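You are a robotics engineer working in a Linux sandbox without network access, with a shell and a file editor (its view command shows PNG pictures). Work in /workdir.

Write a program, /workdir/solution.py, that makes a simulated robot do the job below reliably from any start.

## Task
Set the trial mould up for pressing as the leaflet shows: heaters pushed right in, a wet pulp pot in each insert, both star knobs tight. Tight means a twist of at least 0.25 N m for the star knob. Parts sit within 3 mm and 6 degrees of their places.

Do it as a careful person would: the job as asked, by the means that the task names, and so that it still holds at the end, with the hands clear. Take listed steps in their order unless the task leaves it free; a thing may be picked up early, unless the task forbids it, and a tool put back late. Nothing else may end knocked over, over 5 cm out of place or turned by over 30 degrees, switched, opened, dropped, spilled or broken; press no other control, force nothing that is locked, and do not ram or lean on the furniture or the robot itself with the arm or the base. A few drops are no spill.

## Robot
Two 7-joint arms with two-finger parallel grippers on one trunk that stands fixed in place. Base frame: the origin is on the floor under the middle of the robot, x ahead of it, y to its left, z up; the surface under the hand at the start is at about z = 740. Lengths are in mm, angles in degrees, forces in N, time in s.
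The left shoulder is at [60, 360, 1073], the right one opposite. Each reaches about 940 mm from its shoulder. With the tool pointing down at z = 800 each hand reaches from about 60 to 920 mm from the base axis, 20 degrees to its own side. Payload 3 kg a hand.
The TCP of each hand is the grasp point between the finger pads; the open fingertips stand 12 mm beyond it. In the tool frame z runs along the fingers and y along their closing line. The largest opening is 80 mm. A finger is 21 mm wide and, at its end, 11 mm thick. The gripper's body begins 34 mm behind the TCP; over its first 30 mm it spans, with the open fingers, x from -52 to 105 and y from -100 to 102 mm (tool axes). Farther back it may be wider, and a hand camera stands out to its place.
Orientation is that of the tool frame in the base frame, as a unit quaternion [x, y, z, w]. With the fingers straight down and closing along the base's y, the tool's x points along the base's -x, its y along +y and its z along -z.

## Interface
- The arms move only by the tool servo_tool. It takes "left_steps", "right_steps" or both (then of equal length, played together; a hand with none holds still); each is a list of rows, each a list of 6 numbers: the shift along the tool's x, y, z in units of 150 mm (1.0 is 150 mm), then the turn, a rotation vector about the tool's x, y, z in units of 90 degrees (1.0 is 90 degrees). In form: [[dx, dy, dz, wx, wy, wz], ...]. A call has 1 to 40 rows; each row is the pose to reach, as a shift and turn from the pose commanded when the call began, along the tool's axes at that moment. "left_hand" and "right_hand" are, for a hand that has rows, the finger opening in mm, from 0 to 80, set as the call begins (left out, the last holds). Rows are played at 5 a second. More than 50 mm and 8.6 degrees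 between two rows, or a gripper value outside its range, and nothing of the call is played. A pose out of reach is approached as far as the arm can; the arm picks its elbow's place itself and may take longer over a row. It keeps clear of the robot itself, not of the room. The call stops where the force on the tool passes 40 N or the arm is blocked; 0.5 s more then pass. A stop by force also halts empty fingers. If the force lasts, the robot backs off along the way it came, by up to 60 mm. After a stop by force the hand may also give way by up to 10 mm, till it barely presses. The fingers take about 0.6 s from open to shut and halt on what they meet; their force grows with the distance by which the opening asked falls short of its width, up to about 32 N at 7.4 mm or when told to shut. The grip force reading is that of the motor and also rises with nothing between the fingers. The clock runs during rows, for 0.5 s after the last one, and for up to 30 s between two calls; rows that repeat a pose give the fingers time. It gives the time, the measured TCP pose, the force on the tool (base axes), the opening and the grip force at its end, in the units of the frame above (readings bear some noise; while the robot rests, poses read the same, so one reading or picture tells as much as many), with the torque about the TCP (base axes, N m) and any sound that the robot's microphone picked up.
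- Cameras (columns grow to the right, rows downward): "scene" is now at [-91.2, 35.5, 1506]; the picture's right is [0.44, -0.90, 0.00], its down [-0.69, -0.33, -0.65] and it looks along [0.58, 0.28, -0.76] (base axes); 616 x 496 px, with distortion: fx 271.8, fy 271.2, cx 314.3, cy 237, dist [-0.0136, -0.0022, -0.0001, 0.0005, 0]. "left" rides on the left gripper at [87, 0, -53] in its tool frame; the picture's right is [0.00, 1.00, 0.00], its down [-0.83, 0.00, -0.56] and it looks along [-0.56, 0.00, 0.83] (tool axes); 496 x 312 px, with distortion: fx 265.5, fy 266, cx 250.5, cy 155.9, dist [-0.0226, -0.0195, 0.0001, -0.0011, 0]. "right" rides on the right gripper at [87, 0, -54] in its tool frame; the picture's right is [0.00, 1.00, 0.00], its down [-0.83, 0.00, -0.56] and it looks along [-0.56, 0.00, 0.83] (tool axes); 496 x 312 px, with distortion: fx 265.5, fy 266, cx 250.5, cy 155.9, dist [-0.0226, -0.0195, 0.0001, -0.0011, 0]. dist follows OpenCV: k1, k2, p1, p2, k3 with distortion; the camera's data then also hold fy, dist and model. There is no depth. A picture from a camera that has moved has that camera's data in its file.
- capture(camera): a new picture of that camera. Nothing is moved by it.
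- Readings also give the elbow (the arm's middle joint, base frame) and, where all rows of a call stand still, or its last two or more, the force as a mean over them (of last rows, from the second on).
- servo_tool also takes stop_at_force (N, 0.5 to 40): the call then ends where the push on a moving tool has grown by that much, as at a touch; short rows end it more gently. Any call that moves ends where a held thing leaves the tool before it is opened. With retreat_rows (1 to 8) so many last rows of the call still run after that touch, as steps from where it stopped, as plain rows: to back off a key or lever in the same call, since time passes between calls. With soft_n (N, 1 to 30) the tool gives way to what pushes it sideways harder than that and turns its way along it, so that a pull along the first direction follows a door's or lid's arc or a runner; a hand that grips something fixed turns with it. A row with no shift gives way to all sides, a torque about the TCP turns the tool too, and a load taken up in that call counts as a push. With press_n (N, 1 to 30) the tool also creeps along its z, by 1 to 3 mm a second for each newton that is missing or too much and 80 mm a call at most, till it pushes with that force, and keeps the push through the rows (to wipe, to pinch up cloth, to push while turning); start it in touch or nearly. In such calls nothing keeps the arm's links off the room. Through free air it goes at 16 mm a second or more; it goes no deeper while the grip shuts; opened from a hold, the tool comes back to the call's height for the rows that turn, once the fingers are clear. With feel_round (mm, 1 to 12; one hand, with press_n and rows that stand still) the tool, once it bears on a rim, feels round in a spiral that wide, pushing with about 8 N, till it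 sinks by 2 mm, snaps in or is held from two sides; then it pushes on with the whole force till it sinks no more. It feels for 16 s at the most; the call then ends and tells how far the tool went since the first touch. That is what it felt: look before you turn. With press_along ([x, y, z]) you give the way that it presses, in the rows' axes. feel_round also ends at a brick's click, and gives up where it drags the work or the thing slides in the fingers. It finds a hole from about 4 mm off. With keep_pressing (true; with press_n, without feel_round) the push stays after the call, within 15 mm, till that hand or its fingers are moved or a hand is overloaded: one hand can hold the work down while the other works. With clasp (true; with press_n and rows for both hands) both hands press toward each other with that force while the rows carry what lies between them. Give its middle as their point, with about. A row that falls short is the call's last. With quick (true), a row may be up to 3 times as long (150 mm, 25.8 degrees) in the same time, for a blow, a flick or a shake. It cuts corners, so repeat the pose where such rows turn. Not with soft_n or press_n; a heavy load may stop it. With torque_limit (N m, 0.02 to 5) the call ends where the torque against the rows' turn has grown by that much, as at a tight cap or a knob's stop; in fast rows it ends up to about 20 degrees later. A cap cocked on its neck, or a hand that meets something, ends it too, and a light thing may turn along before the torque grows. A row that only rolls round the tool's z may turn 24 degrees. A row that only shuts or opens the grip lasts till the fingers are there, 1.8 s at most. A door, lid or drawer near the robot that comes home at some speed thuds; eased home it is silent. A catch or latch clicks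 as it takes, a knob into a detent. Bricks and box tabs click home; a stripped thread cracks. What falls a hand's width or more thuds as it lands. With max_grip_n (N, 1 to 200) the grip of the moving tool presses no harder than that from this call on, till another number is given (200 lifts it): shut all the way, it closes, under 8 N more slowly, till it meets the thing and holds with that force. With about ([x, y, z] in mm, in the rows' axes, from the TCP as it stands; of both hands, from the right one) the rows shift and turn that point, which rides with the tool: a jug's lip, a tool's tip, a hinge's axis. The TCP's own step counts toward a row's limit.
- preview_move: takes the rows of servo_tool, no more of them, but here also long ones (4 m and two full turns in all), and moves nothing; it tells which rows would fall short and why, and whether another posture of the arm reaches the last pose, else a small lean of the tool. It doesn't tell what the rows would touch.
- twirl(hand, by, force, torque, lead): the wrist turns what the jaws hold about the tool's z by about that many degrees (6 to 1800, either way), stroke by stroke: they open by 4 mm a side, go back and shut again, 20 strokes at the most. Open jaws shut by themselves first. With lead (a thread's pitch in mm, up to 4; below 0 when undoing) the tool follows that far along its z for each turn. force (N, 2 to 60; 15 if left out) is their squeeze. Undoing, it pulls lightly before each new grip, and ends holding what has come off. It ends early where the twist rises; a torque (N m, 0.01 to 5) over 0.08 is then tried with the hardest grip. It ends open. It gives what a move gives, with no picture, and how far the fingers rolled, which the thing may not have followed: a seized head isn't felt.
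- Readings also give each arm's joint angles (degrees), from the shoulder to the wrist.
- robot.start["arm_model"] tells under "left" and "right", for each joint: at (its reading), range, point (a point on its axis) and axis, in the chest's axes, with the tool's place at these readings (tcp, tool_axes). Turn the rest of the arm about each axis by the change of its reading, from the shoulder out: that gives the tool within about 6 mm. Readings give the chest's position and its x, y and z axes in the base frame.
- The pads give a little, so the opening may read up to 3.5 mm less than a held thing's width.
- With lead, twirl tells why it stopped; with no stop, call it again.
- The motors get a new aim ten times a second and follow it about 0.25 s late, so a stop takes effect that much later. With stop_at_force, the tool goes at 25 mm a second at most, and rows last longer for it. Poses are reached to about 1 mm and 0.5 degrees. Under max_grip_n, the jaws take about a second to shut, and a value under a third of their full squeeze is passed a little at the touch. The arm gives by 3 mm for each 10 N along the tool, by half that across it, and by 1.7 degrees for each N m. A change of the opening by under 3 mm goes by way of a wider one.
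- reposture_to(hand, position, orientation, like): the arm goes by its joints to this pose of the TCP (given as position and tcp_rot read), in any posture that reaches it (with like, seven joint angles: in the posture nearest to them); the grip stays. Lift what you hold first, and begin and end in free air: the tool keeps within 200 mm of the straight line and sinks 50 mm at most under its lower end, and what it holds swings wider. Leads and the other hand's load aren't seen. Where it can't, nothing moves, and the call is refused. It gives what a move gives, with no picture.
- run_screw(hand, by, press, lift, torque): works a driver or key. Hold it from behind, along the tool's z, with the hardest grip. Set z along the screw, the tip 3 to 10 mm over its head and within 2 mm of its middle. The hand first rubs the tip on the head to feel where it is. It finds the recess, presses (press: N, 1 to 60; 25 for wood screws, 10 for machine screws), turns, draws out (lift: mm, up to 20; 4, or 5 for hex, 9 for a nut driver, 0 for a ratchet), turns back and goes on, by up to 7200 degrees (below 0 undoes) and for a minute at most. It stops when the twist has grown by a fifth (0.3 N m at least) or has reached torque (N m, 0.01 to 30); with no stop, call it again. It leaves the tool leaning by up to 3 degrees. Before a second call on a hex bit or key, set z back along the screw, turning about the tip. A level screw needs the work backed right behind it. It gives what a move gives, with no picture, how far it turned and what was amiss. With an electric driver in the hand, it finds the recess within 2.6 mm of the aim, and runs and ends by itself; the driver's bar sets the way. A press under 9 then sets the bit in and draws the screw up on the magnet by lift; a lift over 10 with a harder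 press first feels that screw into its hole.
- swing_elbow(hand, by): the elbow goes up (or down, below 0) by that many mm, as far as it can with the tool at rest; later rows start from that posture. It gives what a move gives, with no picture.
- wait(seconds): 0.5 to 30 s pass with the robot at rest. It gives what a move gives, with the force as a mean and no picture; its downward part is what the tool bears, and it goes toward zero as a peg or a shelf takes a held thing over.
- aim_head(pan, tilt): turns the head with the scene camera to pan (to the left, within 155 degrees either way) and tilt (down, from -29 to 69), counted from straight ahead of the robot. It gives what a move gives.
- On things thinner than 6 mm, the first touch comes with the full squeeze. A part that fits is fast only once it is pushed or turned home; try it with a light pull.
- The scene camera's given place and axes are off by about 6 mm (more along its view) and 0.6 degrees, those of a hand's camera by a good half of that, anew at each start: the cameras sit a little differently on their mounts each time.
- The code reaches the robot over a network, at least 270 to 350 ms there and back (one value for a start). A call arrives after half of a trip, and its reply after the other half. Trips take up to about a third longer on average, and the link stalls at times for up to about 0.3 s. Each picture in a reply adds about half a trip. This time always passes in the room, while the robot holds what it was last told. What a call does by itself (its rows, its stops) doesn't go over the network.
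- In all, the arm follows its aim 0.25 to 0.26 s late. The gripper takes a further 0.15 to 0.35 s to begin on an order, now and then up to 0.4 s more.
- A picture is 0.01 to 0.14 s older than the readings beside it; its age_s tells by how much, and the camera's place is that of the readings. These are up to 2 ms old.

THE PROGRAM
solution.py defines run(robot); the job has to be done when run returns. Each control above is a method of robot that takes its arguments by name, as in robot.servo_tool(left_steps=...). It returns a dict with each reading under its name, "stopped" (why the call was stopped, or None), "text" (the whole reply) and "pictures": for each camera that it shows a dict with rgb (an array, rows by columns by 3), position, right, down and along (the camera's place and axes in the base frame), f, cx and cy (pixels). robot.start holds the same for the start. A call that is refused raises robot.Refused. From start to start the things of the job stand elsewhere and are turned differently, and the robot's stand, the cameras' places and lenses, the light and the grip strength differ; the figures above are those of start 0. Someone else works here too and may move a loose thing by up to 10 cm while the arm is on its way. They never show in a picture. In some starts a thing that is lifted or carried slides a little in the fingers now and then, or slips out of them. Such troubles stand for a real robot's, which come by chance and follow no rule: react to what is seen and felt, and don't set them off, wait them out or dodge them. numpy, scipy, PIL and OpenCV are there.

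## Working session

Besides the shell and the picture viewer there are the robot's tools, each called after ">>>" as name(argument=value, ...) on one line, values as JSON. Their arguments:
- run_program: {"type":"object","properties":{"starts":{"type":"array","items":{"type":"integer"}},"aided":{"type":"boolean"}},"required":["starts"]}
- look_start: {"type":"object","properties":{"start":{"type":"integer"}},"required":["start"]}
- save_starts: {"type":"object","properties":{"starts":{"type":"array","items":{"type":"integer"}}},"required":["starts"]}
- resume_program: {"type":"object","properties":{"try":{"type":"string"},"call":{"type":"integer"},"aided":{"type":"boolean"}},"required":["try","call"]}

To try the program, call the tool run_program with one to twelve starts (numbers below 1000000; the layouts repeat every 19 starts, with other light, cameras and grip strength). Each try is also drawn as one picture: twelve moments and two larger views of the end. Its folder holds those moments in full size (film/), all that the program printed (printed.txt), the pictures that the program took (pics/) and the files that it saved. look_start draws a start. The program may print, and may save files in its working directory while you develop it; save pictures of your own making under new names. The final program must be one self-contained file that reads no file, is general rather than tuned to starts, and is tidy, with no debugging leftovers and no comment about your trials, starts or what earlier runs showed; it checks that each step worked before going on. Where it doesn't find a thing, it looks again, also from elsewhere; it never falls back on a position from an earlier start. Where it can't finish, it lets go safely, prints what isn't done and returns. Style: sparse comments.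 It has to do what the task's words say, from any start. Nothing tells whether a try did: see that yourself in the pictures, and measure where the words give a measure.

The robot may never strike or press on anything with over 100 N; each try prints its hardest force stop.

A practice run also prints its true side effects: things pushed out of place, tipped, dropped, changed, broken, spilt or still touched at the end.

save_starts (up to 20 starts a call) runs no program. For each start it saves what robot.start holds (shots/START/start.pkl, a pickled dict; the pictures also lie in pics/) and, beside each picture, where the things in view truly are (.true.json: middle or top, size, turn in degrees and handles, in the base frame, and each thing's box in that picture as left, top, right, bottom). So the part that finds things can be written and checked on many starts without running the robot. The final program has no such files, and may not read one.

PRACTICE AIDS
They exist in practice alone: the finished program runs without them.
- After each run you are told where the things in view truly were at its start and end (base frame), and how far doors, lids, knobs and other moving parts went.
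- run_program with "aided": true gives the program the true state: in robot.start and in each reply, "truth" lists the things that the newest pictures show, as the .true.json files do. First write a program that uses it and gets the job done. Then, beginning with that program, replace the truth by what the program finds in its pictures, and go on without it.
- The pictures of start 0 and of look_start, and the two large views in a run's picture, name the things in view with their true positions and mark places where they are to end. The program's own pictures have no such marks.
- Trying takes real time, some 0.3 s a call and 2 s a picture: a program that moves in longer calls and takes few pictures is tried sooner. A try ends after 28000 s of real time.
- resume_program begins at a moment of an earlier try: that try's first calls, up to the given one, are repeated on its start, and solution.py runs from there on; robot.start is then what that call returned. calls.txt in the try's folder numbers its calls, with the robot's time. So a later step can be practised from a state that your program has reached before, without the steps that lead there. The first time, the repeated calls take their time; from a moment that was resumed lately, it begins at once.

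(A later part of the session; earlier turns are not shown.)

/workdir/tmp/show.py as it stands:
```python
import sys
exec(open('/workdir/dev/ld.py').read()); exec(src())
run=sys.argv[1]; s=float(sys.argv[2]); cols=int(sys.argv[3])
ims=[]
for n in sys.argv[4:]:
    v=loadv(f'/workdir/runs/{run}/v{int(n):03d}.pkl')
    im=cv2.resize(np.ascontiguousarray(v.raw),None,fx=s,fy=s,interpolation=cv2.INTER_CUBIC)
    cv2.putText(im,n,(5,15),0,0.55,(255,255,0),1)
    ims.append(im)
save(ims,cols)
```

```bash
cd /workdir && cat src/e_*.py src/f_*.py
```

```text
# ---------------------------------------------------------------- the bench

CLUTTER_HEIGHT = 30.0


def hand_boxes(opening, load=None, shut=False):
    """The hand and its load, as boxes (low corner, high corner) in the tool's frame."""
    boxes = [((-33, -102, -300), (33, 102, -34)), ((-52, -80, -300), (62, 80, -38)),
             ((62, -62, -300), (85, 62, -38)), ((85, -42, -300), (108, 42, -38)), ((-62, -75, -300), (62, 75, -100))]
    for side, (outer, front) in product((-1, 1), ((14.5, 12), (21, -4), (27, -13))):
        low, high = sorted((side * opening / 2 * (not shut), side * (opening / 2 + outer)))
        boxes.append(((-10.5, low, -40), (10.5, high, front)))
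    if load is not None:
        boxes.append((load.min(0), load.max(0)))
    return np.array(boxes, float)


def box_corners(boxes):
    return np.stack([boxes[:, ends, range(3)] for ends in product((0, 1), repeat=3)], 1)


def lowest(pose, boxes):
    return pose[2] + (box_corners(boxes) @ tool_axes(*pose[3:])[2]).min()


def clearance(cloud, pose, boxes):
    near = cloud[np.linalg.norm(cloud[:, :2] - pose[:2], axis=1) < 300]
    local = ((near - pose[:3]) @ tool_axes(*pose[3:]))[:, None]
    gaps = np.maximum(np.maximum(boxes[:, 0] - local, local - boxes[:, 1]), 0)
    return float(np.sqrt((gaps ** 2).sum(-1).min(initial=1e4)))


def passing_height(cloud, pose, boxes):
    """The lowest TCP height at which the hand passes well over everything."""
    near = cloud[np.linalg.norm(cloud[:, :2] - pose[:2], axis=1) < 300]
    local = ((near - at_height(pose, 0)) @ turn(pose[3] * EZ))[:, None]
    solids = box_corners(boxes) @ tool_axes(0, *pose[4:]).T
    low, high = solids.min(1), solids.max(1)
    under = ((local[..., :2] > low[:, :2] - 16) & (local[..., :2] < high[:, :2] + 16)).all(-1)
    return max(TABLE + 70, ((local[..., 2] - low[:, 2] + 12) * under).max(initial=0))


class Bench:
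    """What is known of the table: the base, loose parts, the leaflet, clutter and free room."""

    def __init__(self):
        self.grid = Grid(vec(640, 200, TABLE), (440, 760), 4)
        self.base, self.parts, self.leaflet = None, [], None
        self.free = np.zeros(self.grid.points.shape[:2], bool)
        self.clutter = self.wall = np.empty((0, 3))

    def loose(self, kind):
        return [part for part in self.parts if part.kind is kind]

    def left_to_fit(self, kind):
        return kind.count - sum(fitted is kind for fitted, _ in self.base.fitted)

    def beside_base(self, view):
        mask = view.clear.copy()
        for solid in [self.base.block(), *self.base.solids(1)]:
            view.paint(mask, solid)
        return mask

    def detect(self, view, kind, lying=False):
        """Loose parts of a kind in one picture."""
        if not self.left_to_fit(kind):
            return []
        found = find_heaters(view) if kind is HEATER else (find_lying if lying else find_round)(view, kind)
        mask = self.beside_base(view)
        return [part for part in found if view.sees((part.middle + kind.height / 2 * EZ)[None], mask)[0]
                and not self.in_bore(part) and self.before_leaflet(part.place)]

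    def in_bore(self, part):
        x, y, _ = self.base.local(part.place + 70 * part.axis)
        return part.kind is HEATER and abs(x) < 54 and abs(y) < 132

    def before_leaflet(self, point):
        if self.leaflet is None:
            return True
        depth, side, _ = (point - self.leaflet[0]) @ turn(self.leaflet[1] * EZ)
        return depth < 0 or abs(side) > 210

    def locate_base(self, views):
        if self.base and self.base.refit(views, (5, 3, 1.5)):
            return True
        for place, yaw in find_base(views, () if self.base and self.left_to_fit(INSERT) < INSERT.count else POCKETS):
            base = Base(place, yaw)
            if self.base:
                base.fitted, base.seats = self.base.fitted, self.base.seats
            if base.refit(views, (5, 3, 1.5)):
                self.base = base
                return True
        return False

    def gather(self, views, kind, near=None):
        """A kind's parts in the pictures; fallen ones are sought where too few stand, or none at a given place."""
        apart = max(1.6 * kind.radius, 24)
        found = distinct([part for view in views for part in self.detect(view, kind)], apart)
        enough = (len(found) >= self.left_to_fit(kind) if near is None
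                  else any(norm(part.middle - near) < apart for part in found))
        if kind in ROUND and not enough:
            fallen = distinct([part for view in views for part in self.detect(view, kind, lying=True)], apart)
            found += [part for part in fallen if all(norm(part.middle - other.middle) > apart for other in found)]
        return found[:self.left_to_fit(kind)]

    def rebuild(self, views):
        """Takes everything in afresh from pictures of the whole table."""
        points = self.grid.points
        seen = np.array([view.sees(points) for view in views])
        tones = np.array([view.sample(view.tone, view.project(points)) for view in views])
        self.free = (seen & coloured(tones, "table")).any(0)
        self.find_leaflet((seen & coloured(tones, "pale")).any(0) & ~self.free)
        self.parts = [part for kind in (HEATER, *ROUND) for part in self.gather(views, kind)]
        if self.left_to_fit(PLATE):
            plate = find_plate(views, [self.base.block(3)])
            self.parts += [plate] * bool(plate)
        busy = np.zeros_like(self.free)
        for view in views:
            mask = view.clear.copy()
            for solid in [self.base.block(5), *self.base.solids(5), *(p.solid(5) for p in self.parts + self.base.parts())]:
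                view.paint(mask, solid)
            busy |= view.sees(points, mask)
        labels, _ = ndimage.label(ndimage.binary_opening(self.free, iterations=2))
        largest = labels == np.bincount(labels[labels > 0]).argmax()
        table = np.zeros(largest.shape, np.uint8)
        cv2.fillConvexPoly(table, cv2.convexHull(cv2.findNonZero(largest.astype(np.uint8))), 1)
        self.free &= table > 0
        busy = ndimage.binary_opening(busy & ~self.free & ndimage.binary_erosion(table, iterations=3))
        self.clutter = points[busy] + CLUTTER_HEIGHT * EZ

    def find_leaflet(self, white):
        """The leaflet stands like a tent: a long white foot with free table before and beside it."""
        sheet = Grid(vec(35, 0, 0), (25, 200), 25).points.reshape(-1, 3)
        front = segment((-8, -210, 0), (-8, 210, 0), 16)[0]
        sides = np.array([(x, y, 0) for x in (10, 30) for y in (-220, 220)], float)
        best = 1.3
        for yaw in range(-44, 45, 2):
            back = turn(yaw * EZ).T
            score = sum(weight * self.grid.total(field.astype(np.float32), offsets @ back) / len(offsets)
                        for weight, field, offsets in ((1, white, sheet), (1, self.free, front), (0.3, self.free, sides)))
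            cell = np.unravel_index(score.argmax(), score.shape)
            if score[cell] > best:
                best, self.leaflet = score[cell], (self.grid.points[cell], yaw)
        DBG.log("leaflet", self.leaflet, best)  #DBG
        if self.leaflet:
            face = [(z / 2.75 - 3, y, z) for z in range(0, 271, 10) for y in range(-216, 217, 12)]
            rear = [(193 - x, y, z) for x, y, z in face[::2]]
            self.wall = self.leaflet[0] + np.array(face + rear) @ turn(self.leaflet[1] * EZ).T

    def update(self, view, sought):
        """Takes in the loose parts of one picture; returns those of the sought part's kind."""
        mask, shown = self.beside_base(view), {}
        for kind in (HEATER, *ROUND):
            shown[kind] = self.gather([view], kind, sought.middle) if kind is sought.kind else self.detect(view, kind)
        if sought.kind is PLATE:
            plate = refine_plate([view], sought)
            plate = plate if plate.score > 0.6 else find_plate([view], [self.base.block(3)])
            shown[PLATE] = [plate] * bool(plate)
        for kind, found in shown.items():
            others = [p for p in self.loose(kind) if all(norm((p.middle - f.middle)[:2]) > 22 for f in found)]
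            others.sort(key=lambda part: view.sees(part.top(), mask).mean())
            self.parts = [p for p in self.parts if p.kind is not kind] + (found + others)[:self.left_to_fit(kind)]
        return [part for part in shown[sought.kind] if part in self.parts]

    def cloud(self, without=None, clutter=True):
        """Points on top of everything that the hand could meet."""
        return np.vstack([self.base.top(), self.wall, self.clutter[:len(self.clutter) * clutter],
                          *(part.top() for part in self.parts if part is not without)])

    def route(self, start, end, boxes, step):
        """Poses from above `start` to above `end`, low but over everything."""
        cloud, options = self.cloud(), []
        for gap in (None, 40, 110, 170) if self.leaflet else (None,):
            stops = [start, end]
            if gap:
                back = heading(self.leaflet[1])
                stops[1:1] = [shifted(pose, -back * max(0, (pose[:3] - self.leaflet[0]) @ back + gap)) for pose in stops]
            stops = np.array(stops)
            steps = np.diff(stops, axis=0)
            marks = np.r_[0, np.cumsum(np.maximum(np.linalg.norm(steps[:, :2], axis=1),
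                                                  step / 7 * np.linalg.norm(steps[:, 3:], axis=1)) + 1e-3)]
            way = np.linspace(0, marks[-1], int(marks[-1] / step) + 2)
            poses = np.column_stack([np.interp(way, marks, column) for column in stops.T])
            need = np.array([passing_height(cloud, pose, boxes) for pose in poses])
            need[[0, -1]] = np.maximum(need[[0, -1]], stops[[0, -1], 2])
            z = (need - 0.9 * np.abs(way[:, None] - way)).max(1)
            poses[:, 2] = np.minimum(np.maximum.accumulate(z), np.maximum.accumulate(z[::-1])[::-1])
            options.append((poses[:, 2].max() + 0.1 * marks[-1], len(options), poses))
            if poses[:, 2].max() < max(start[2], end[2], 905) + 1:
                break
        return min(options)[2]

    def is_free(self, points):
        cells = np.rint((points - self.grid.points[0, 0])[:, :2] / self.grid.step).astype(int)
        return self.free[tuple(np.clip(cells, 0, np.array(self.free.shape) - 1).T)].all()

    def free_spots(self, radius, near):
        """Places on open table away from the base and its heater lanes, the nearest first."""
        points = self.grid.points[::4, ::4]
        room = ndimage.distance_transform_edt(self.free)[::4, ::4] * self.grid.step
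        x, y, _ = np.moveaxis(np.abs(self.base.local(points) + 55 * EX), -1, 0)
        spots = points[(room > radius + 26) & ((x > 150 + radius) | (y > 170 + radius))]
        for part in self.parts:
            gaps = np.linalg.norm(spots[:, None, :2] - part.top()[:, :2], axis=2).min(1, initial=np.inf)
            spots = spots[gaps > radius + 36]
        return spots[np.argsort(np.linalg.norm(spots - near, axis=1))]


# ---------------------------------------------------------------- arms

class Setback(Exception):
    """A step went wrong in a way that a fresh look and another try may mend."""


@dataclass(eq=False)
class Grasp:
    """A way to hold a part: the tool's pose, and the lean at which the part then is as in its seat."""
    part: Part
    pose: np.ndarray
    level: float

    @property
    def offset(self):
        """The part's place in the tool's frame; the fingers centre it."""
        return (self.part.place - self.pose[:3]) @ tool_axes(*self.pose[3:]) * (1, 0, 1)

    @property
    def solid(self):
        return (self.part.solid() - self.pose[:3]) @ tool_axes(*self.pose[3:])

    @property
    def approach(self):
        return shifted(self.pose, -(70 if self.part.kind is PLATE else 48) * tool_axes(*self.pose[3:])[:, 2])

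    @property
    def upright_lean(self):
        """The lean at which the part can be left on the table as it is in its seat, or None."""
        lean = float(np.clip(self.level, -56, 28))
        return lean if abs(lean - self.level) < (3 if self.part.kind is SENSOR else 13) else None

    def resembles(self, pose):
        change = self.pose - pose
        return norm(change[:3]) < 12 and abs(wrap(change[3], 180)) < 25 and norm(change[4:]) < 6

    def placing(self, place, yaw, lean):
        """The tool's pose that puts the part's place there."""
        return np.r_[place - tool_axes(yaw, lean) @ self.offset, yaw, lean, 0]

    def carried(self, pose):
        """The part with the tool at a pose."""
        twist = self.part.yaw - self.pose[3] if self.part.kind not in ROUND else 0.0
        return Part(self.part.kind, pose[:3] + tool_axes(*pose[3:]) @ self.offset, pose[3] + twist,
                    (self.level - pose[4]) * np.cos(np.radians(twist)))


class Arm:
    """One arm, with the pose last commanded; its yaw isn't wrapped."""

    def __init__(self, robot, name):
        self.robot, self.name = robot, name
        self.side = 1 if name == "left" else -1
        self.shoulder = vec(60, 360 * self.side, 1073)
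        self.reply = robot.start
        self.mount, self.tint = NOMINAL_MOUNT, np.zeros(3)
        self.load = None
        self.adopt_reading()

    def reading(self, key):
        return self.reply[f"{self.name}_{key}"]

    @property
    def measured(self):
        return vec(*self.reading("position")), Rotation.from_quat(self.reading("tcp_rot")).as_matrix()

    @property
    def position(self):
        return self.pose[:3]

    @property
    def axes(self):
        return tool_axes(*self.pose[3:])

    @property
    def width(self):
        return self.reading("gripper_width")

    def adopt_reading(self):
        position, axes = self.measured
        self.pose = np.r_[position, tool_angles(axes)]
        wrist = bearing(position - self.shoulder) + self.side * self.reading("joint angles")[6]
        self.pose[3] = wrist + wrap(self.pose[3] - wrist)
        self.anchored = False

    def spare_reach(self, point, *angles):
        fingers = tool_axes(*angles)[:, 2] if angles else -EZ
        flange = point - 210 * fingers - self.shoulder
        outward = flange - (flange @ fingers) * fingers
        return 700 - norm(flange - 88 * outward / norm(outward))

    def middle_yaw(self, point):
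        """The yaw in the middle of the wrist's roll."""
        return bearing(point[:3] - self.shoulder) - 45 * self.side

    def unwound(self, pose):
        middle = self.middle_yaw(pose)
        return np.r_[pose[:3], middle + wrap(pose[3] - middle), pose[4:]]

    def strain(self, pose):
        """A cost that grows toward the limits of the arm's reach and its wrist's roll."""
        spare, roll = self.spare_reach(pose[:3], *pose[3:]), abs(pose[3] - self.middle_yaw(pose)) + norm(pose[4:]) / 2
        if not 0 < spare < 545 or roll > 154:
            return np.inf
        return max(0, 40 - spare, spare - 490) / 4 + max(0, roll - 120) / 4

    def rows(self, poses):
        back = self.axes.T
        return [[*(back @ (pose[:3] - self.position) / 150), *(rotvec(back @ tool_axes(*pose[3:])) / 90)] for pose in poses]

    def took(self, reply, pose):
        self.reply, self.pose = reply, np.array(pose)
        DBG.move(self)  #DBG

    def play(self, poses, opening=None, **options):
        """Plays poses as rows and returns why they were stopped, or None."""
        if opening is not None and abs(opening - self.width) > 2:
            options[f"{self.name}_hand"] = float(opening)
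        while len(poses):
            # A row's turn counts from the call's first pose, so a call stays under half a turn.
            count = next((i for i, pose in enumerate(poses) if i == 40 or norm((pose - self.pose)[3:]) > 165), len(poses))
            batch, poses = poses[:count], poses[count:]
            reply = self.robot.servo_tool(**{f"{self.name}_steps": self.rows(batch)}, **options)
            self.took(reply, batch[-1])
            options.pop(f"{self.name}_hand", None)
            if reply["stopped"] or "press_n" in options:
                self.adopt_reading()
                self.check_load()
                return reply["stopped"]
        self.check_load()
        position, axes = self.measured
        if "out of reach" in self.reply["text"] and (norm(position - self.position) > 14 or norm(rotvec(axes @ self.axes.T)) > 5):
            self.adopt_reading()
            return "fell short"
        return None

    def check_load(self):
        if self.load and (self.width < 2 * self.load.part.kind.radius - 9 or "left the tool" in self.reply["text"]):
            kind, self.load = self.load.part.kind, None
            raise Setback(f"the {kind.name} slipped from the fingers")

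    def move(self, poses, opening=None):
        stopped = self.play(poses, opening)
        if stopped:
            raise Setback(f"the {self.name} arm stopped: {stopped}")

    def line(self, goal, step=45.0, eased=True, start=None):
        """Poses along a straight line to a pose or a point."""
        start = self.pose if start is None else start
        way = np.r_[goal, start[len(goal):]] - start
        count = max(1, int(np.ceil(max(norm(way[:3]) / step, norm(way[3:]) / 7.2) * (1.5 if eased else 1))))
        share = np.arange(1, count + 1)[:, None] / count
        return list(start + way * (share * share * (3 - 2 * share) if eased else share))

    def glide(self, goal, step=20.0):
        self.move(self.line(goal, step))

    def rise(self, z):
        if z > self.pose[2]:
            self.glide(at_height(self.pose, z), 30)

    def touch(self, goal, force, slow=0.0):
        """Goes toward a point, the last `slow` mm of the way slowly; True if the hand met something."""
        start, way = self.pose, goal[:3] - self.position
        brake = shifted(start, way * max(0, 1 - slow / norm(way)))
        rows = self.line(brake, 4.5, False) * (slow < norm(way)) + self.line(goal[:3], 1.6, False, brake) * (slow > 0)
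        stopped = self.play(rows, stop_at_force=force)
        if stopped and "as was asked" in stopped:
            self.pose = shifted(start, way * ((self.position - start[:3]) @ way) / (way @ way))
        return bool(stopped)

    def set_fingers(self, opening, **options):
        self.play([self.pose] * 3, opening, **options)

    def grip(self, grasp):
        """Shuts the fingers on a part; False, with them open again, if it isn't between them."""
        kind = grasp.part.kind
        self.play([self.pose] * 4, 0, max_grip_n=8 if kind is POT else 200)
        if -7 < self.width - 2 * kind.radius < 3:
            self.load = replace(grasp, pose=np.r_[self.best_position(), self.pose[3:]])
            return True
        self.set_fingers(kind.opening)
        return False

    def release(self):
        kind, self.load = self.load.part.kind, None
        self.set_fingers(min(kind.opening, 66))

    def anchor(self):
        """In free air: makes the commanded pose exactly known again."""
        if self.anchored:
            return
        try:
            reply = self.robot.reposture_to(
                hand=self.name, position=self.position.tolist(), like=list(self.reading("joint angles")),
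                orientation=Rotation.from_matrix(self.axes).as_quat().tolist())
        except self.robot.Refused:
            return
        self.took(reply, self.pose)
        self.anchored = True
        if reply["stopped"]:
            self.adopt_reading()
        self.check_load()

    def best_position(self):
        """Both the reading and the aim tell where the tool is."""
        error = self.measured[0] - self.position
        return self.position + error * (0.7 if self.anchored and norm(error) < 4 else 1.0)

    def look(self):
        picture = self.robot.capture(camera=self.name)
        DBG.picture(self, picture)  #DBG
        axes = turn((0.7 if self.anchored else 1.0) * rotvec(self.measured[1] @ self.axes.T)) @ self.axes
        view = View(picture["pictures"][self.name], self.best_position(), axes, self.width, self.mount)
        view.set_tint(self.tint)
        return view
```

```bash
cd /workdir && sed -n 1,260p src/g_*.py
```

```text
# ---------------------------------------------------------------- handling

# The right camera's x, y, z, the lean and the opening; the left one goes 600 mm beside it.
SURVEY = ((350, -250, 1070, -34, 80), (470, -250, 1070, -24, 20), (580, -250, 1100, -14, 80),
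          (580, 50, 1100, -14, 20), (470, 50, 1070, -24, 80), (350, 50, 1070, -34, 20))
SURVEY_SHIFTS = vec(0, 0, 0), vec(-20, 90, 0), vec(-10, -90, 0)
PARKED = {"left": vec(392, 650, 980, 0, 0, 0), "right": vec(400, -500, 980, 0, 0, 0)}
PAD = np.array([((-9, 0, PAD_BACK), (9, 0, PAD_TIP))])
DETOUR = 60.0


def grasps(part):
    """Ways to take a part, each with a cost of its own."""
    kind, up = part.kind, part.axes[:, 2]
    if kind is PLATE:
        ways = product((0, 180), (0,), (0, -10, 10, -18, 18), (0, -15, 15, -30, 30))
    elif kind is HEATER:
        ways = product((0, 180), (0, 12, 24), (0, -12, 12, -22, 22), (0,))
    elif part.tipped:
        ways = [(90 - 90 * sign, lean + sign * part.pitch, 0, kind.height - 6) for sign in (1, -1) for lean in (-50, 0, 24)]
    else:
        ways = product(range(0, 360, 10), (0, 12, 24), (0,), (kind.grip,))
    for twist, level, roll, along in ways:
        axes, target = part.axes @ tool_axes(twist, level, roll), part.place + along * part.axis
        offset = {HEATER: -kind.grip * axes[:, 2], PLATE: (kind.grip + abs(roll) / 4) * up}.get(kind, 0)
        pose = np.r_[target + offset, tool_angles(axes)]
        pose[2] += max(0, TABLE + 1.5 - lowest(pose, hand_boxes(kind.opening)))
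        if lowest(pose, PAD) < target[2] - 2:
            grasp = Grasp(part, pose, level)
            cost = DETOUR * (grasp.upright_lean is None and abs(level) > 45) if part.tipped else level
            yield cost + 1.5 * abs(roll) + abs(along) * (kind is PLATE), grasp


class Handler:
    """Looks over the bench, and takes parts up and puts them down."""

    def __init__(self, robot):
        self.robot, self.bench = robot, Bench()
        self.arms = Arm(robot, "left"), Arm(robot, "right")
        self.calibrated, self.surveys, self.failed_grasps = False, 0, []

    @property
    def base(self):
        return self.bench.base

    def travel(self, arm, pose, opening=None):
        """Up, across over everything, and down to a pose."""
        arm.anchor()
        pose = arm.unwound(pose)
        boxes = hand_boxes(max(arm.width, opening or 0), arm.load and arm.load.solid, shut=True)
        route = self.bench.route(arm.pose, pose, boxes, 18 if arm.load else 26)
        arm.move(arm.line(route[0], 25) + list(route[1:]) + arm.line(pose, 28, start=route[-1]), opening)

    def park(self, arm):
        if norm(arm.pose - PARKED[arm.name]) > 20:
            self.travel(arm, PARKED[arm.name])

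    def engage(self, arm):
        for other in self.arms:
            if other is not arm:
                self.park(other)
        return arm

    def handier_arm(self, point):
        return self.engage(min(self.arms, key=lambda arm: abs(arm.spare_reach(point) - 300)))

    def survey(self):
        """Takes in the whole table, each time from other places."""
        for arm in self.arms:
            arm.anchor()
            if self.base:
                self.park(arm)
        views, shift = {arm: [] for arm in self.arms}, SURVEY_SHIFTS[self.surveys % len(SURVEY_SHIFTS)]
        self.surveys += 1
        for x, y, z, lean, opening in SURVEY:
            right = np.r_[vec(x, y, z) + shift - tool_axes(0, lean) @ NOMINAL_MOUNT[0], 0, lean, 0]
            goals = shifted(right, 600 * EY), right
            paths = [arm.line(goal) for arm, goal in zip(self.arms, goals)]
            count = max(4, *map(len, paths)) + 2
            rows = {f"{arm.name}_steps": arm.rows((path + path[-1:] * count)[:count]) for arm, path in zip(self.arms, paths)}
            reply = self.robot.servo_tool(left_hand=opening, right_hand=opening, **rows)
            for arm, goal in zip(self.arms, goals):
                arm.took(reply, goal)
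                if reply["stopped"]:
                    arm.adopt_reading()
                views[arm].append(arm.look())
        if not self.calibrated:
            self.calibrate(views)
        views = sum(views.values(), [])
        if not self.bench.locate_base(views):
            raise Setback("the mould's base isn't seen")
        self.bench.rebuild(views)
        DBG.bench(self.bench)  #DBG

    def calibrate(self, views):
        mounts = {arm: calibrate(views[arm]) for arm in self.arms}
        if not all(mounts.values()):
            raise Setback("the fingers aren't seen clearly")
        for arm, mount in mounts.items():
            for view in views[arm]:
                view.place(mount)
            arm.mount, arm.tint = mount, table_tint(views[arm])
            for view in views[arm]:
                view.set_tint(arm.tint)
        self.calibrated = True

    def work_yaw(self, arm, kind):
        return self.base.yaw - 90 * arm.side * (kind is not HEATER)

    def seating(self, arm, grasp):
        """The tool's pose with the part in its next seat, or None if this hold allows none."""
        kind = grasp.part.kind
        place, yaw = self.base.point(*self.base.next_seat(kind)), self.work_yaw(arm, kind)
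        if grasp.level == 0 and not (kind is HEATER and abs(wrap(grasp.part.yaw - grasp.pose[3])) > 90):
            pose = arm.unwound(grasp.placing(place, yaw, 0))
            return pose if arm.strain(pose) < 8 else None
        if kind is not SENSOR or abs(grasp.level) > 70:
            return None
        cloud, boxes = self.bench.cloud(grasp.part), hand_boxes(kind.opening)
        poses = [arm.unwound(grasp.placing(place, yaw + twist, grasp.level)) for twist in range(0, 360, 15)]
        rooms = [(min(clearance(cloud, shifted(pose, 10 * EZ), boxes), 14) - arm.strain(pose), pose)
                 for pose in poses if arm.strain(pose) < 4]
        room, pose = max(rooms, key=lambda option: option[0], default=(0, None))
        return pose if room > 9 else None

    def best_grasp(self, parts, settled=False):
        """Cost, arm and grasp of the best way to take one of the parts; a settled hand would rather stay."""
        options = []
        for part in parts:
            kind = part.kind
            cloud, boxes = self.bench.cloud(part, clutter=kind is not HEATER), hand_boxes(kind.opening)
            for cost, grasp in grasps(part):
                room = clearance(cloud, grasp.pose, boxes)
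                cost += 30 * max(0, 7 - room) + 3 * max(0, 14 - room) + 40 * sum(map(grasp.resembles, self.failed_grasps))
                for arm in self.arms:
                    held = replace(grasp, pose=arm.unwound(grasp.pose))
                    change = held.approach - arm.pose
                    effort = (max(arm.strain(held.pose), arm.strain(held.approach)) + norm(change[:3]) / 150
                              + abs(held.pose[3] - self.work_yaw(arm, kind)) / 30 + settled * min(norm(change), 25))
                    if effort < np.inf:
                        options.append((cost + effort, arm, held))
        options.sort(key=lambda option: option[0])
        for cost, arm, grasp in options:
            if cost > options[0][0] + DETOUR:
                break
            if self.seating(arm, grasp) is not None:
                return cost, arm, grasp
        return (options[0][0] + DETOUR, *options[0][1:]) if options else (np.inf, None, None)

    def sight(self, arm, part):
        """The part as a look from close by shows it, or one from higher up."""
        for lift in (0, 110):
            arm.rise(arm.pose[2] + lift)
            view = arm.look()
            shown = self.bench.update(view, part)
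            if shown:
                break
        else:
            raise Setback(f"the {part.kind.name} isn't where it was")
        seen = min(shown, key=lambda other: norm(other.middle - part.middle))
        if part.kind in ROUND and not seen.tipped:
            seen.place = refine_round([view], seen).place
        DBG.log("sight", part.kind.name, seen.place, seen.place - part.place, round(seen.score, 2), np.array([seen.yaw, seen.pitch, seen.roll]))  #DBG
        seen.pitch, seen.roll = (angle * (abs(angle) > 1.5) for angle in (seen.pitch, seen.roll))
        return seen

    def pick(self, parts):
        """Takes up one of the parts; returns the arm that holds it."""
        settled = False
        for _ in range(12):
            if parts[0].kind is PLATE and parts[0].tipped:
                parts, settled = [self.right_plate(parts[0])], False
                continue
            cost, arm, grasp = self.best_grasp(parts, settled)
            if not grasp:
                raise Setback(f"the {parts[0].kind.name} is out of reach")
            DBG.log("grasp", arm.name, grasp.part.kind.name, grasp.pose, grasp.level, round(cost))  #DBG
            change = grasp.approach - arm.pose
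            if not settled or norm(change[:3]) > 12 or norm(change[3:]) > 8:
                self.travel(self.engage(arm), grasp.approach, grasp.part.kind.opening)
                parts, settled = [self.sight(arm, grasp.part)], True
                continue
            arm.glide(grasp.approach + 0.2 * (grasp.pose - grasp.approach), 10)
            if not arm.touch(grasp.pose, 6) and arm.grip(grasp):
                self.bench.parts.remove(grasp.part)
                arm.look()  #DBG
                return arm
            DBG.setback("grasp failed")  #DBG
            self.failed_grasps.append(grasp.pose)
            arm.glide(grasp.approach)
            settled = False
        raise Setback(f"the {parts[0].kind.name} can't be taken up")

    def resting_place(self, arm):
        """A pose for putting the held part on free table, from where it is best taken up again."""
        grasp, options = arm.load, []
        lean = grasp.pose[4] if grasp.upright_lean is None else grasp.upright_lean
        cloud, boxes = self.bench.cloud(), hand_boxes(grasp.part.kind.opening, grasp.solid)
        near = at_height(0.7 * self.base.centre + 0.3 * arm.position, TABLE)
        for spot, twist in product(self.bench.free_spots(grasp.part.kind.radius, near)[::5], (0, 45, -45, 90, -90, 135, -135, 180)):
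            part = grasp.carried(np.r_[spot, arm.pose[3] + twist, lean, 0]).on_table()
            pose = arm.unwound(grasp.placing(part.place, arm.pose[3] + twist, lean))
            if arm.strain(pose) < 3 and self.bench.is_free(part.top()) and clearance(cloud, pose, boxes) > 12:
                part = part if part.tipped else replace(part, pitch=0.0).on_table()
                options.append((self.best_grasp([part])[0], len(options), pose, part))
                if options[-1][0] < 20 + DETOUR * part.tipped * (part.kind is not SENSOR) or len(options) == 60:
                    break
        if not options:
            raise Setback("there is no free room on the table")
        return min(options)[2:]

    def set_down(self, arm):
        pose, part = self.resting_place(arm)
        DBG.log("set down", part.kind.name, pose, part.place, part.yaw, part.pitch)  #DBG
        self.travel(arm, shifted(pose, 18 * EZ))
        arm.touch(shifted(pose, -6 * EZ), 3, slow=12)
        arm.release()
        self.bench.parts.append(part)
        arm.rise(pose[2] + 48)
        return part

    def fetch(self, parts):
        """Takes up a part in a hold that allows seating it, by way of the table if need be."""
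        for _ in range(4):
            arm = self.pick(parts)
            if self.seating(arm, arm.load) is not None:
                return arm
            parts = [self.set_down(arm)]
        raise Setback(f"the {parts[0].kind.name} can't be brought to its seat")

    def right_plate(self, plate):
        """Tips a plate that lies on a long edge back onto its punches, with the shut fingertips."""
        def stroke(yaw):
            pivot, push = vec(0, -PUNCH_TIP, -PUNCH_DEPTH), heading(plate.yaw + 90)
            foot = at_height(plate.place + plate.axes @ pivot, TABLE)
            tips = [foot + replace(plate, roll=roll).axes @ (18 * EY - pivot) for roll in np.linspace(plate.roll, 8, 16)]
            poses = [np.r_[tip - 9.5 * push + 11 * EZ, yaw, 0, 0] for tip in tips]
            return [shifted(poses[0], -14 * push)] + poses, replace(plate, place=foot - turn(plate.yaw * EZ) @ pivot, roll=0.0)

        options = [(max(arm.strain(arm.unwound(pose)) for pose in stroke(plate.yaw + twist)[0]) - twist / 20, arm, twist)
                   for arm in self.arms for twist in (90, -90)]
        strain, arm, twist = min(options, key=lambda option: option[0])
        if strain == np.inf:
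            raise Setback("the punch plate lies on its edge, out of reach")
        self.travel(self.engage(arm), shifted(stroke(plate.yaw + twist)[0][0], 80 * EZ), 80)
        expected, plate = plate, self.sight(arm, plate)
        if not plate.tipped or norm(plate.place - expected.place) > 15 or abs(wrap(plate.yaw - expected.yaw)) > 10:
            return plate
        poses, righted = stroke(arm.unwound(np.r_[plate.place, plate.yaw + twist, 0, 0])[3])
        arm.move(arm.line(shifted(poses[0], 40 * EZ), 15), 0)
        if not arm.touch(poses[0], 5):
            arm.play(arm.line(poses[1], 4, False) + poses[2:], stop_at_force=15)
        arm.rise(arm.pose[2] + 50)
        self.bench.parts[self.bench.parts.index(plate)] = righted
        return righted


# ---------------------------------------------------------------- the job

LANE_START = -142.0
```

```bash
cd /workdir && sed -n 260,510p src/g_*.py; cat dev/build.py dev/dbg.py dev/ld.py dev/lg.py dev/st.py dev/show.py
```

```text
LANE_START = -142.0
LEAD_IN = {SENSOR: 20, INSERT: 21, POT: 35, SLEEVE: 64, PLATE: 36, KNOB: 18}
TOLERANCE = 3.0


class Job(Handler):
    def view_base(self, arm, kind, y):
        spot = (-75, y / 2, 895) if kind is HEATER else (0, y + 35 * arm.side, 915)
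        self.travel(arm, np.r_[self.base.point(*spot), self.work_yaw(arm, kind), 0, 0], 80)
        return arm.look()

    def inspect(self, arm, kind, seat):
        """Looks at the base afresh and tells how far a part is from its seat."""
        view = self.view_base(arm, kind, seat[1])
        self.base.fitted.append((kind, seat))
        found, part = self.bench.locate_base([view]), self.base.parts()[-1]
        self.base.fitted.pop()
        if not found:
            raise Setback("the mould's base isn't seen")
        return misplacement(view, part)

    def present(self, kind, parts=None):
        """Fetches a part and looks at the base from over its seat; returns the arm and its pose with the part home."""
        parts = parts or self.bench.loose(kind)
        if not parts:
            raise Setback(f"no {kind.name} is seen")
        arm = self.fetch(parts)
        self.travel(arm, np.r_[at_height(self.seating(arm, arm.load), 900), self.work_yaw(arm, kind), 0, 0])
        if kind is not PLATE:
            view = arm.look()
            view.paint(view.clear, arm.load.carried(arm.pose).solid(3))
            self.base.refit([view])
        home = self.seating(arm, arm.load)
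        if home is None:
            raise Setback(f"the {kind.name} can't be brought to its seat")
        if kind is not HEATER:
            if arm.load.level:
                self.travel(arm, shifted(home, 70 * EZ))
            arm.glide(shifted(home, LEAD_IN[kind] * EZ))
        return arm, home

    def clear_lane(self, y):
        """Moves parts out of the way to a bore, all but one heater, which it returns."""
        boxes = hand_boxes(HEATER.opening, corners((-82, -9, -6), (13, 9, 13)))
        lane = [np.r_[self.base.point(x, y, 767), self.base.yaw, 0, 0] for x in np.linspace(LANE_START, -110, 4)]
        for _ in range(6):
            blocking = [part for part in self.bench.parts if min(clearance(part.top(), pose, boxes) for pose in lane) < 10]
            others = [part for part in blocking if part.kind is not HEATER]
            if not others and len(blocking) < 2:
                return blocking
            self.set_down(self.pick((others or blocking)[:1]))
        raise Setback("the way to the heater bores isn't clear")

    def sweep_lane(self, y):
        """Eases a holder that juts into the way to a bore aside, with the shut fingertips."""
        x, across, _ = (self.base.local(self.bench.clutter) - y * EY).T
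        jutting = across[(x > LANE_START - 14) & (x < -88) & (abs(across) < 25)]
        DBG.log("jutting", len(jutting))  #DBG
        if len(jutting) < 6:
            return False
        side = np.sign(jutting.mean())
        edge = max((side * jutting).min(), -6)
        arm = self.handier_arm(self.base.point(LANE_START, y, TABLE))
        for x in np.linspace(-100, LANE_START, 3):
            start, end = (self.base.point(x, y + side * offset, TABLE + 15) for offset in (edge - 24, 18))
            self.travel(arm, np.r_[start + 30 * EZ, self.base.yaw, 0, 0], 0)
            if not arm.touch(start, 4):
                arm.touch(end, 12)
                arm.glide(start)
        self.survey()
        return True

    def fit_heater(self, seat):
        x, y, _ = seat
        in_lane = self.clear_lane(y)
        if self.sweep_lane(y):
            in_lane = self.clear_lane(y)
        arm, home = self.present(HEATER, in_lane)

        def at(head, dy=0.0, dz=0.0):
            return shifted(home, turn(self.base.yaw * EZ) @ vec(head - x, dy, dz))

        def depth():
            return x + (arm.position - home[:3]) @ heading(self.base.yaw)

        self.travel(arm, at(LANE_START, dz=35))
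        if arm.touch(at(LANE_START), 5):
            raise Setback("the heater met something before the base")
        for dy, dz in ((0, 0), (0, 3), (0, -3), (3, 0), (-3, 0), (0, 6), (3, 4), (-3, 4), (3, -3), (-3, -3), (0, 9), (0, -6)):
            if dy or dz:
                arm.glide(at(LANE_START + 3, dy, dz), 5)
            if not arm.touch(at(-120, dy, dz), 5, slow=16) or depth() > -126:
                break
            arm.glide(arm.position - 6 * heading(self.base.yaw), 6)
        else:
            raise Setback("the heater doesn't find its bore")
        arm.touch(at(-76), 14)
        if depth() < -100:
            arm.touch(at(LANE_START), 20)
            raise Setback("the heater sticks in its bore")
        arm.release()
        arm.glide(self.behind_heater(seat, x - depth()), 15)
        arm.set_fingers(0)
        self.push_heater(arm, seat)
        return arm

    def behind_heater(self, seat, out):
        return np.r_[self.base.point(*seat + vec(-32 - out, 0, 9)), self.base.yaw, 0, 0]

    def push_heater(self, arm, seat, out=None):
        """Pushes a heater home with the shut fingertips, going behind it first if told how far it is out."""
        if out is not None:
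            self.travel(arm, shifted(self.behind_heater(seat, out), 35 * EZ), 0)
            if arm.touch(self.behind_heater(seat, out), 5):
                raise Setback("the fingers met something behind the heater")
        arm.touch(self.behind_heater(seat, -17), 18, slow=14)
        arm.glide(arm.position - 14 * heading(self.base.yaw), 10)
        arm.rise(815)

    def fit_upright(self, kind):
        arm, home = self.present(kind)
        if kind is POT:
            if not arm.touch(shifted(home, -2 * EZ), 3, slow=18) or arm.pose[2] > home[2] + 14:
                raise Setback("the pot doesn't go into its insert")
        else:
            force = 12 if kind is PLATE else 8
            arm.touch(shifted(home, -7 * EZ), force, slow=11)
            for search in ({}, {"feel_round": 5}, {"feel_round": 8}):
                if arm.pose[2] > home[2] + 3.5:
                    arm.play([arm.pose] * 4, press_n=10, press_along=(-EZ @ arm.axes).tolist(), **search)
                    arm.touch(at_height(arm.pose, min(home[2], arm.pose[2]) - 7), force, slow=11)
            if arm.pose[2] > home[2] + 4.5:
                raise Setback(f"the {kind.name} doesn't go home")
        arm.release()
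        arm.rise(890)
        return arm

    def fit_knob(self):
        arm, home = self.present(KNOB)
        if not arm.touch(home, 4, slow=16):
            raise Setback("the star knob doesn't meet its post")
        arm.load = None
        self.tighten(arm)
        return arm

    def tighten(self, arm, seat=None):
        """Screws down the knob that is in the fingers, or the one that is on a given post."""
        if seat is not None:
            home = np.r_[self.base.point(*seat) + KNOB.grip * EZ, self.work_yaw(arm, KNOB), 0, 0]
            self.travel(arm, shifted(home, 40 * EZ), KNOB.opening)
            arm.touch(shifted(home, 3 * EZ), 4)
        tight = False
        for _ in range(7):
            reply = self.robot.twirl(hand=arm.name, by=900, force=15, torque=0.4, lead=1.25)
            arm.took(reply, arm.pose)
            arm.adopt_reading()
            tight = "rose to the torque" in (reply["stopped"] or "")
            if tight:
                break
        arm.rise(900)
        if not tight:
            raise Setback("the star knob doesn't get tight")

    def mend(self, kind, seat):
        """Finishes a part that is already on its way into its seat; returns the arm used, or None."""
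        arm = self.handier_arm(self.base.point(*seat))
        off = self.inspect(arm, kind, seat)
        if kind is KNOB and off < 10:
            self.tighten(arm, seat)
        elif kind is HEATER and off < np.inf:
            self.push_heater(arm, seat, off)
        elif off > TOLERANCE:
            return None
        return arm

    def free_hands(self):
        for arm in self.arms:
            if self.base and arm.pose[2] < 890:
                arm.rise(arm.pose[2] + 50)
            if arm.load:
                self.set_down(arm)

    def advance(self, kind, again):
        """Fits the next part of a kind and sees that it sits right."""
        if again or not self.base:
            self.free_hands()
            self.survey()
        if kind is HEATER and not again:
            self.base.put_off_lanes_near([heater.place for heater in self.bench.loose(HEATER)])
        seat = self.base.next_seat(kind)
        DBG.log("STEP", len(self.base.fitted), kind.name, seat)  #DBG
        arm = self.mend(kind, seat) if again else None
        if not arm:
            arm = self.fit_heater(seat) if kind is HEATER else self.fit_knob() if kind is KNOB else self.fit_upright(kind)
        if self.inspect(arm, kind, seat) > TOLERANCE:
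            raise Setback(f"the {kind.name} isn't seen in its seat")
        self.base.fitted.append((kind, seat))

    def review(self, again):
        """Sees that the heaters and the sensor are still home."""
        if again:
            self.free_hands()
        arm = self.handier_arm(self.base.point(0, 0, BASE_TOP))
        view = self.view_base(arm, HEATER, (0, -60, 60)[again % 3])
        self.base.refit([view])
        for (kind, seat), part in zip(self.base.fitted, self.base.parts()):
            off = misplacement(view, part) if kind in (HEATER, SENSOR) else 0
            if off > TOLERANCE:
                if kind is HEATER and off < np.inf:
                    self.push_heater(arm, seat, off)
                raise Setback(f"a {kind.name} isn't seen in its seat any more")

    def leave(self, again):
        if again < 3:
            self.free_hands()
        for arm in self.arms if self.base else ():
            self.park(arm)

    def persist(self, step, *arguments):
        """Tries a step several times; returns what still went wrong, or None."""
        for again in range(6):
            try:
                return step(*arguments, again)
            except (Setback, self.robot.Refused) as setback:
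                trouble = setback
                DBG.setback(setback)  #DBG
        return trouble


def run(robot):
    job = Job(robot)
    steps = [kind for kind in SEATS for _ in range(kind.count)]
    for done, kind in enumerate(steps):
        trouble = job.persist(job.advance, kind)
        if trouble:
            print(f"Stopped, as {trouble}. Not fitted: {', '.join(kind.name for kind in steps[done:])}.")
            break
    else:
        trouble = job.persist(job.review)
        print(f"Not sure of the result: {trouble}." if trouble else "The mould is set up for pressing.")
    trouble = job.persist(job.leave)
    if trouble:
        print(f"The hands aren't parked: {trouble}.")
import glob,sys,re
final='final' in sys.argv
text=''.join(open(f).read() for f in sorted(glob.glob('/workdir/src/*.py')))
extra=[a for a in sys.argv[1:] if a.endswith('.py')]
if final:
    text=''.join(l for l in text.splitlines(True) if '#DBG' not in l)
else:
    text+='\n'+open('/workdir/dev/dbg.py').read()+''.join(open(e).read() for e in extra)
open('/workdir/solution.py','w').write(text.rstrip()+'\n')
compile(text,'solution.py','exec')
import pickle, time
class _Dbg:
    def __init__(s): s.n=0; s.truth=None; s.quiet=False
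    def log(s,*a):
        with open('log.txt','a') as f: print(*a,file=f)
    def move(s,a):
        r=a.reply; p,R=a.measured; s.clock=r['clock']
        extra=[l[:110] for l in r['text'].split('\n') if l and not l.startswith(('left_','right_','chest','head','clock','left joints','right joints','stops so far'))]
        import sys
        f=sys._getframe(2); names=[]
        while f and len(names)<4 and f.f_code.co_name!='run': names.append(f.f_code.co_name); f=f.f_back
        s.log(f"  M {r['clock']:.1f} {a.name[0]} {'<'.join(names)} aim",np.round(a.position,1),f"{a.pose[3]:.0f} {a.pose[4]:.0f} {a.pose[5]:.0f} d",np.round(p-a.position,1),'r',np.round(rotvec(R@a.axes.T),1),'F',a.reading('contact_force'),'T',a.reading('wrist_torque'),'w',a.width,a.reading('gripper_force'),extra or '')
    def picture(s,a,r):
        s.n+=1; s.truth=r.get('truth')
        pic=dict(r['pictures'][a.name]); pic['rgb']=cv2.imencode('.png',pic['rgb'][:,:,::-1])[1].tobytes()
        pickle.dump(dict(pic=pic,truth=s.truth,hand=a.name,aim=(a.position,a.axes,a.pose[3],a.pose[4]),anchored=a.anchored,measured=a.measured,width=a.width,mount=a.mount,tint=a.tint,load=a.load and a.load.part.kind.name,clock=a.reply['clock']),open(f'v{s.n:03d}.pkl','wb'))
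        s.log(f"  P v{s.n:03d}",*[f"{t['name'][-6:]} {t['centre']} y{t['yaw']:.0f} t{t['tilt']}" for t in (s.truth or []) if norm((vec(*t['centre'])-a.position)[:2])<45])
    def bench(s,b):
        s.log('BENCH',b.base.centre,round(b.base.yaw,1),[(p.kind.name[-6:],p.place.round().tolist(),round(p.yaw),round(p.pitch),round(p.roll)) for p in b.parts])
    def setback(s,e):
        s.log('SETBACK',e); print(f"{s.clock:.0f} SB",str(e)[:70])
DBG=_Dbg()
np.set_printoptions(precision=2,suppress=True,linewidth=200)
import pickle,sys,glob,time
def src(*n): return ''.join(open(f).read() for f in sorted(glob.glob('/workdir/src/*.py')) if not n or f.split('/')[-1][0] in n)
class _D:
    def log(s,*a):
        if VERB: print(*a)
VERB=False
DBG=_D()
def loadv(f,mount=None,tint=None):
    d=pickle.load(open(f,'rb')); pic=dict(d['pic']); pic['rgb']=cv2.imdecode(np.frombuffer(pic['rgb'],np.uint8),1)[:,:,::-1]
    p,R=d['measured']; a,A=d['aim'][:2]; t=0.7 if d['anchored'] and norm(p-a)<4 else 1
    v=View(pic,a+t*(p-a),turn(t*rotvec(R@A.T))@A,d['width'],d['mount'] if mount is None else mount); v.d=d; v.truth=d['truth']; v.hand=d['hand']; v.raw=pic['rgb']; v.file=f
    if hasattr(v,'set_tint'): v.set_tint(d['tint'] if tint is None else tint)
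    return v
def draw(v,P,s=3,col=(255,0,0),im=None):
    if im is None: im=cv2.resize(np.ascontiguousarray(v.raw),None,fx=s,fy=s,interpolation=cv2.INTER_CUBIC)
    for u in v.project(P): cv2.circle(im,tuple(np.round((np.clip(u,-99,999)+.5)*s*16-8).astype(int).tolist()),16,col,-1,cv2.LINE_AA,4)
    return im
def save(ims,cols=2,out='/workdir/tmp/m.png'):
    H=max(i.shape[0] for i in ims); W=max(i.shape[1] for i in ims); M=np.zeros(((len(ims)+cols-1)//cols*H,cols*W,3),np.uint8)
    for k,im in enumerate(ims): M[k//cols*H:k//cols*H+im.shape[0],k%cols*W:k%cols*W+im.shape[1]]=im
    cv2.imwrite(out,M[:,:,::-1])
def survey(run,n=12):
    V=[loadv(f,NOMINAL_MOUNT) for f in sorted(glob.glob(f'/workdir/runs/{run}/v*.pkl'))[:n]]
    for h in('left','right'):
        W=[v for v in V if v.hand==h]; m=calibrate(W)
        for v in W: v.place(m)
        t=table_tint(W)
        for v in W: v.set_tint(t); v.mount=m; v.tint=t
    T=[]
    for v in V:
        for t in v.truth or []:
            if not any(t['name']==u['name'] and norm(vec(*t['centre'])-u['centre'])<6 for u in T): T.append(t)
    return V,T
def cached(run):
    import os
    f=f'/workdir/tmp/sv_{run}.pkl'
    if not os.path.exists(f): pickle.dump(survey(run),open(f,'wb'))
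    return pickle.load(open(f,'rb'))
import sys,re
L=open(f'/workdir/runs/{sys.argv[1]}/log.txt').read().split('\n')
t0,t1=float(sys.argv[2]),float(sys.argv[3]); t=0; x=len(sys.argv)>4
for l in L:
    m=re.match(r'  M ([\d.]+)',l)
    if m: t=float(m[1])
    if t0<=t<=t1 and 'survey<' not in l and not re.match(r'  P v\d+$',l) and not l.startswith(('leaflet','calib')) and (x or 'anchor<' not in l and not l.startswith(('base fit','plates'))):
        l=l.replace('play<','').replace('move<','').replace('<complete','').replace("stopped in row","row").replace("the force on the tool changed by as much as was asked; the commanded pose now li","TOUCH")
        if not x: l=re.sub(r' r \[.*?\]','',l); l=re.sub(r' T \[.*?\]','',l); l=re.sub(r' J \[.*?\]','',l); l=re.sub(r'(<\w+)(<\w+)+',r'\1',l); l=re.sub(r'(\d)\.0\b',r'\1',l)
        l=re.sub(r'\((left|right) hand\)','',l); l=re.sub(r'\s+',' ',l).replace('[ ','[').replace(' ]',']').replace(', ',' ').replace(' aim','')
        print(l[:330 if x else 170])
import sys,glob,re
for d in sorted(glob.glob(f'/workdir/runs/{sys.argv[1]}_*')):
    L=open(d+'/log.txt').read().split('\n')
    step=[l for l in L if l.startswith('STEP')][-1]
    print(d.split('/')[-1],step,[l[8:60] for l in L if l.startswith('SETBACK')])
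import sys
exec(open('/workdir/dev/ld.py').read()); exec(src())
ims=[]
for a in sys.argv[3:]:
    r,n=a.split(':'); v=loadv(glob.glob(f'/workdir/runs/{r.split("_")[0]}_start{r.split("_")[1]}/v{int(n):03d}.pkl')[0])
    s=float(sys.argv[1]); im=cv2.resize(np.ascontiguousarray(v.raw),None,fx=s,fy=s,interpolation=cv2.INTER_CUBIC)
    cv2.putText(im,a,(5,15),0,0.55,(255,255,0),1); ims.append(im)
save(ims,int(sys.argv[2]))
```

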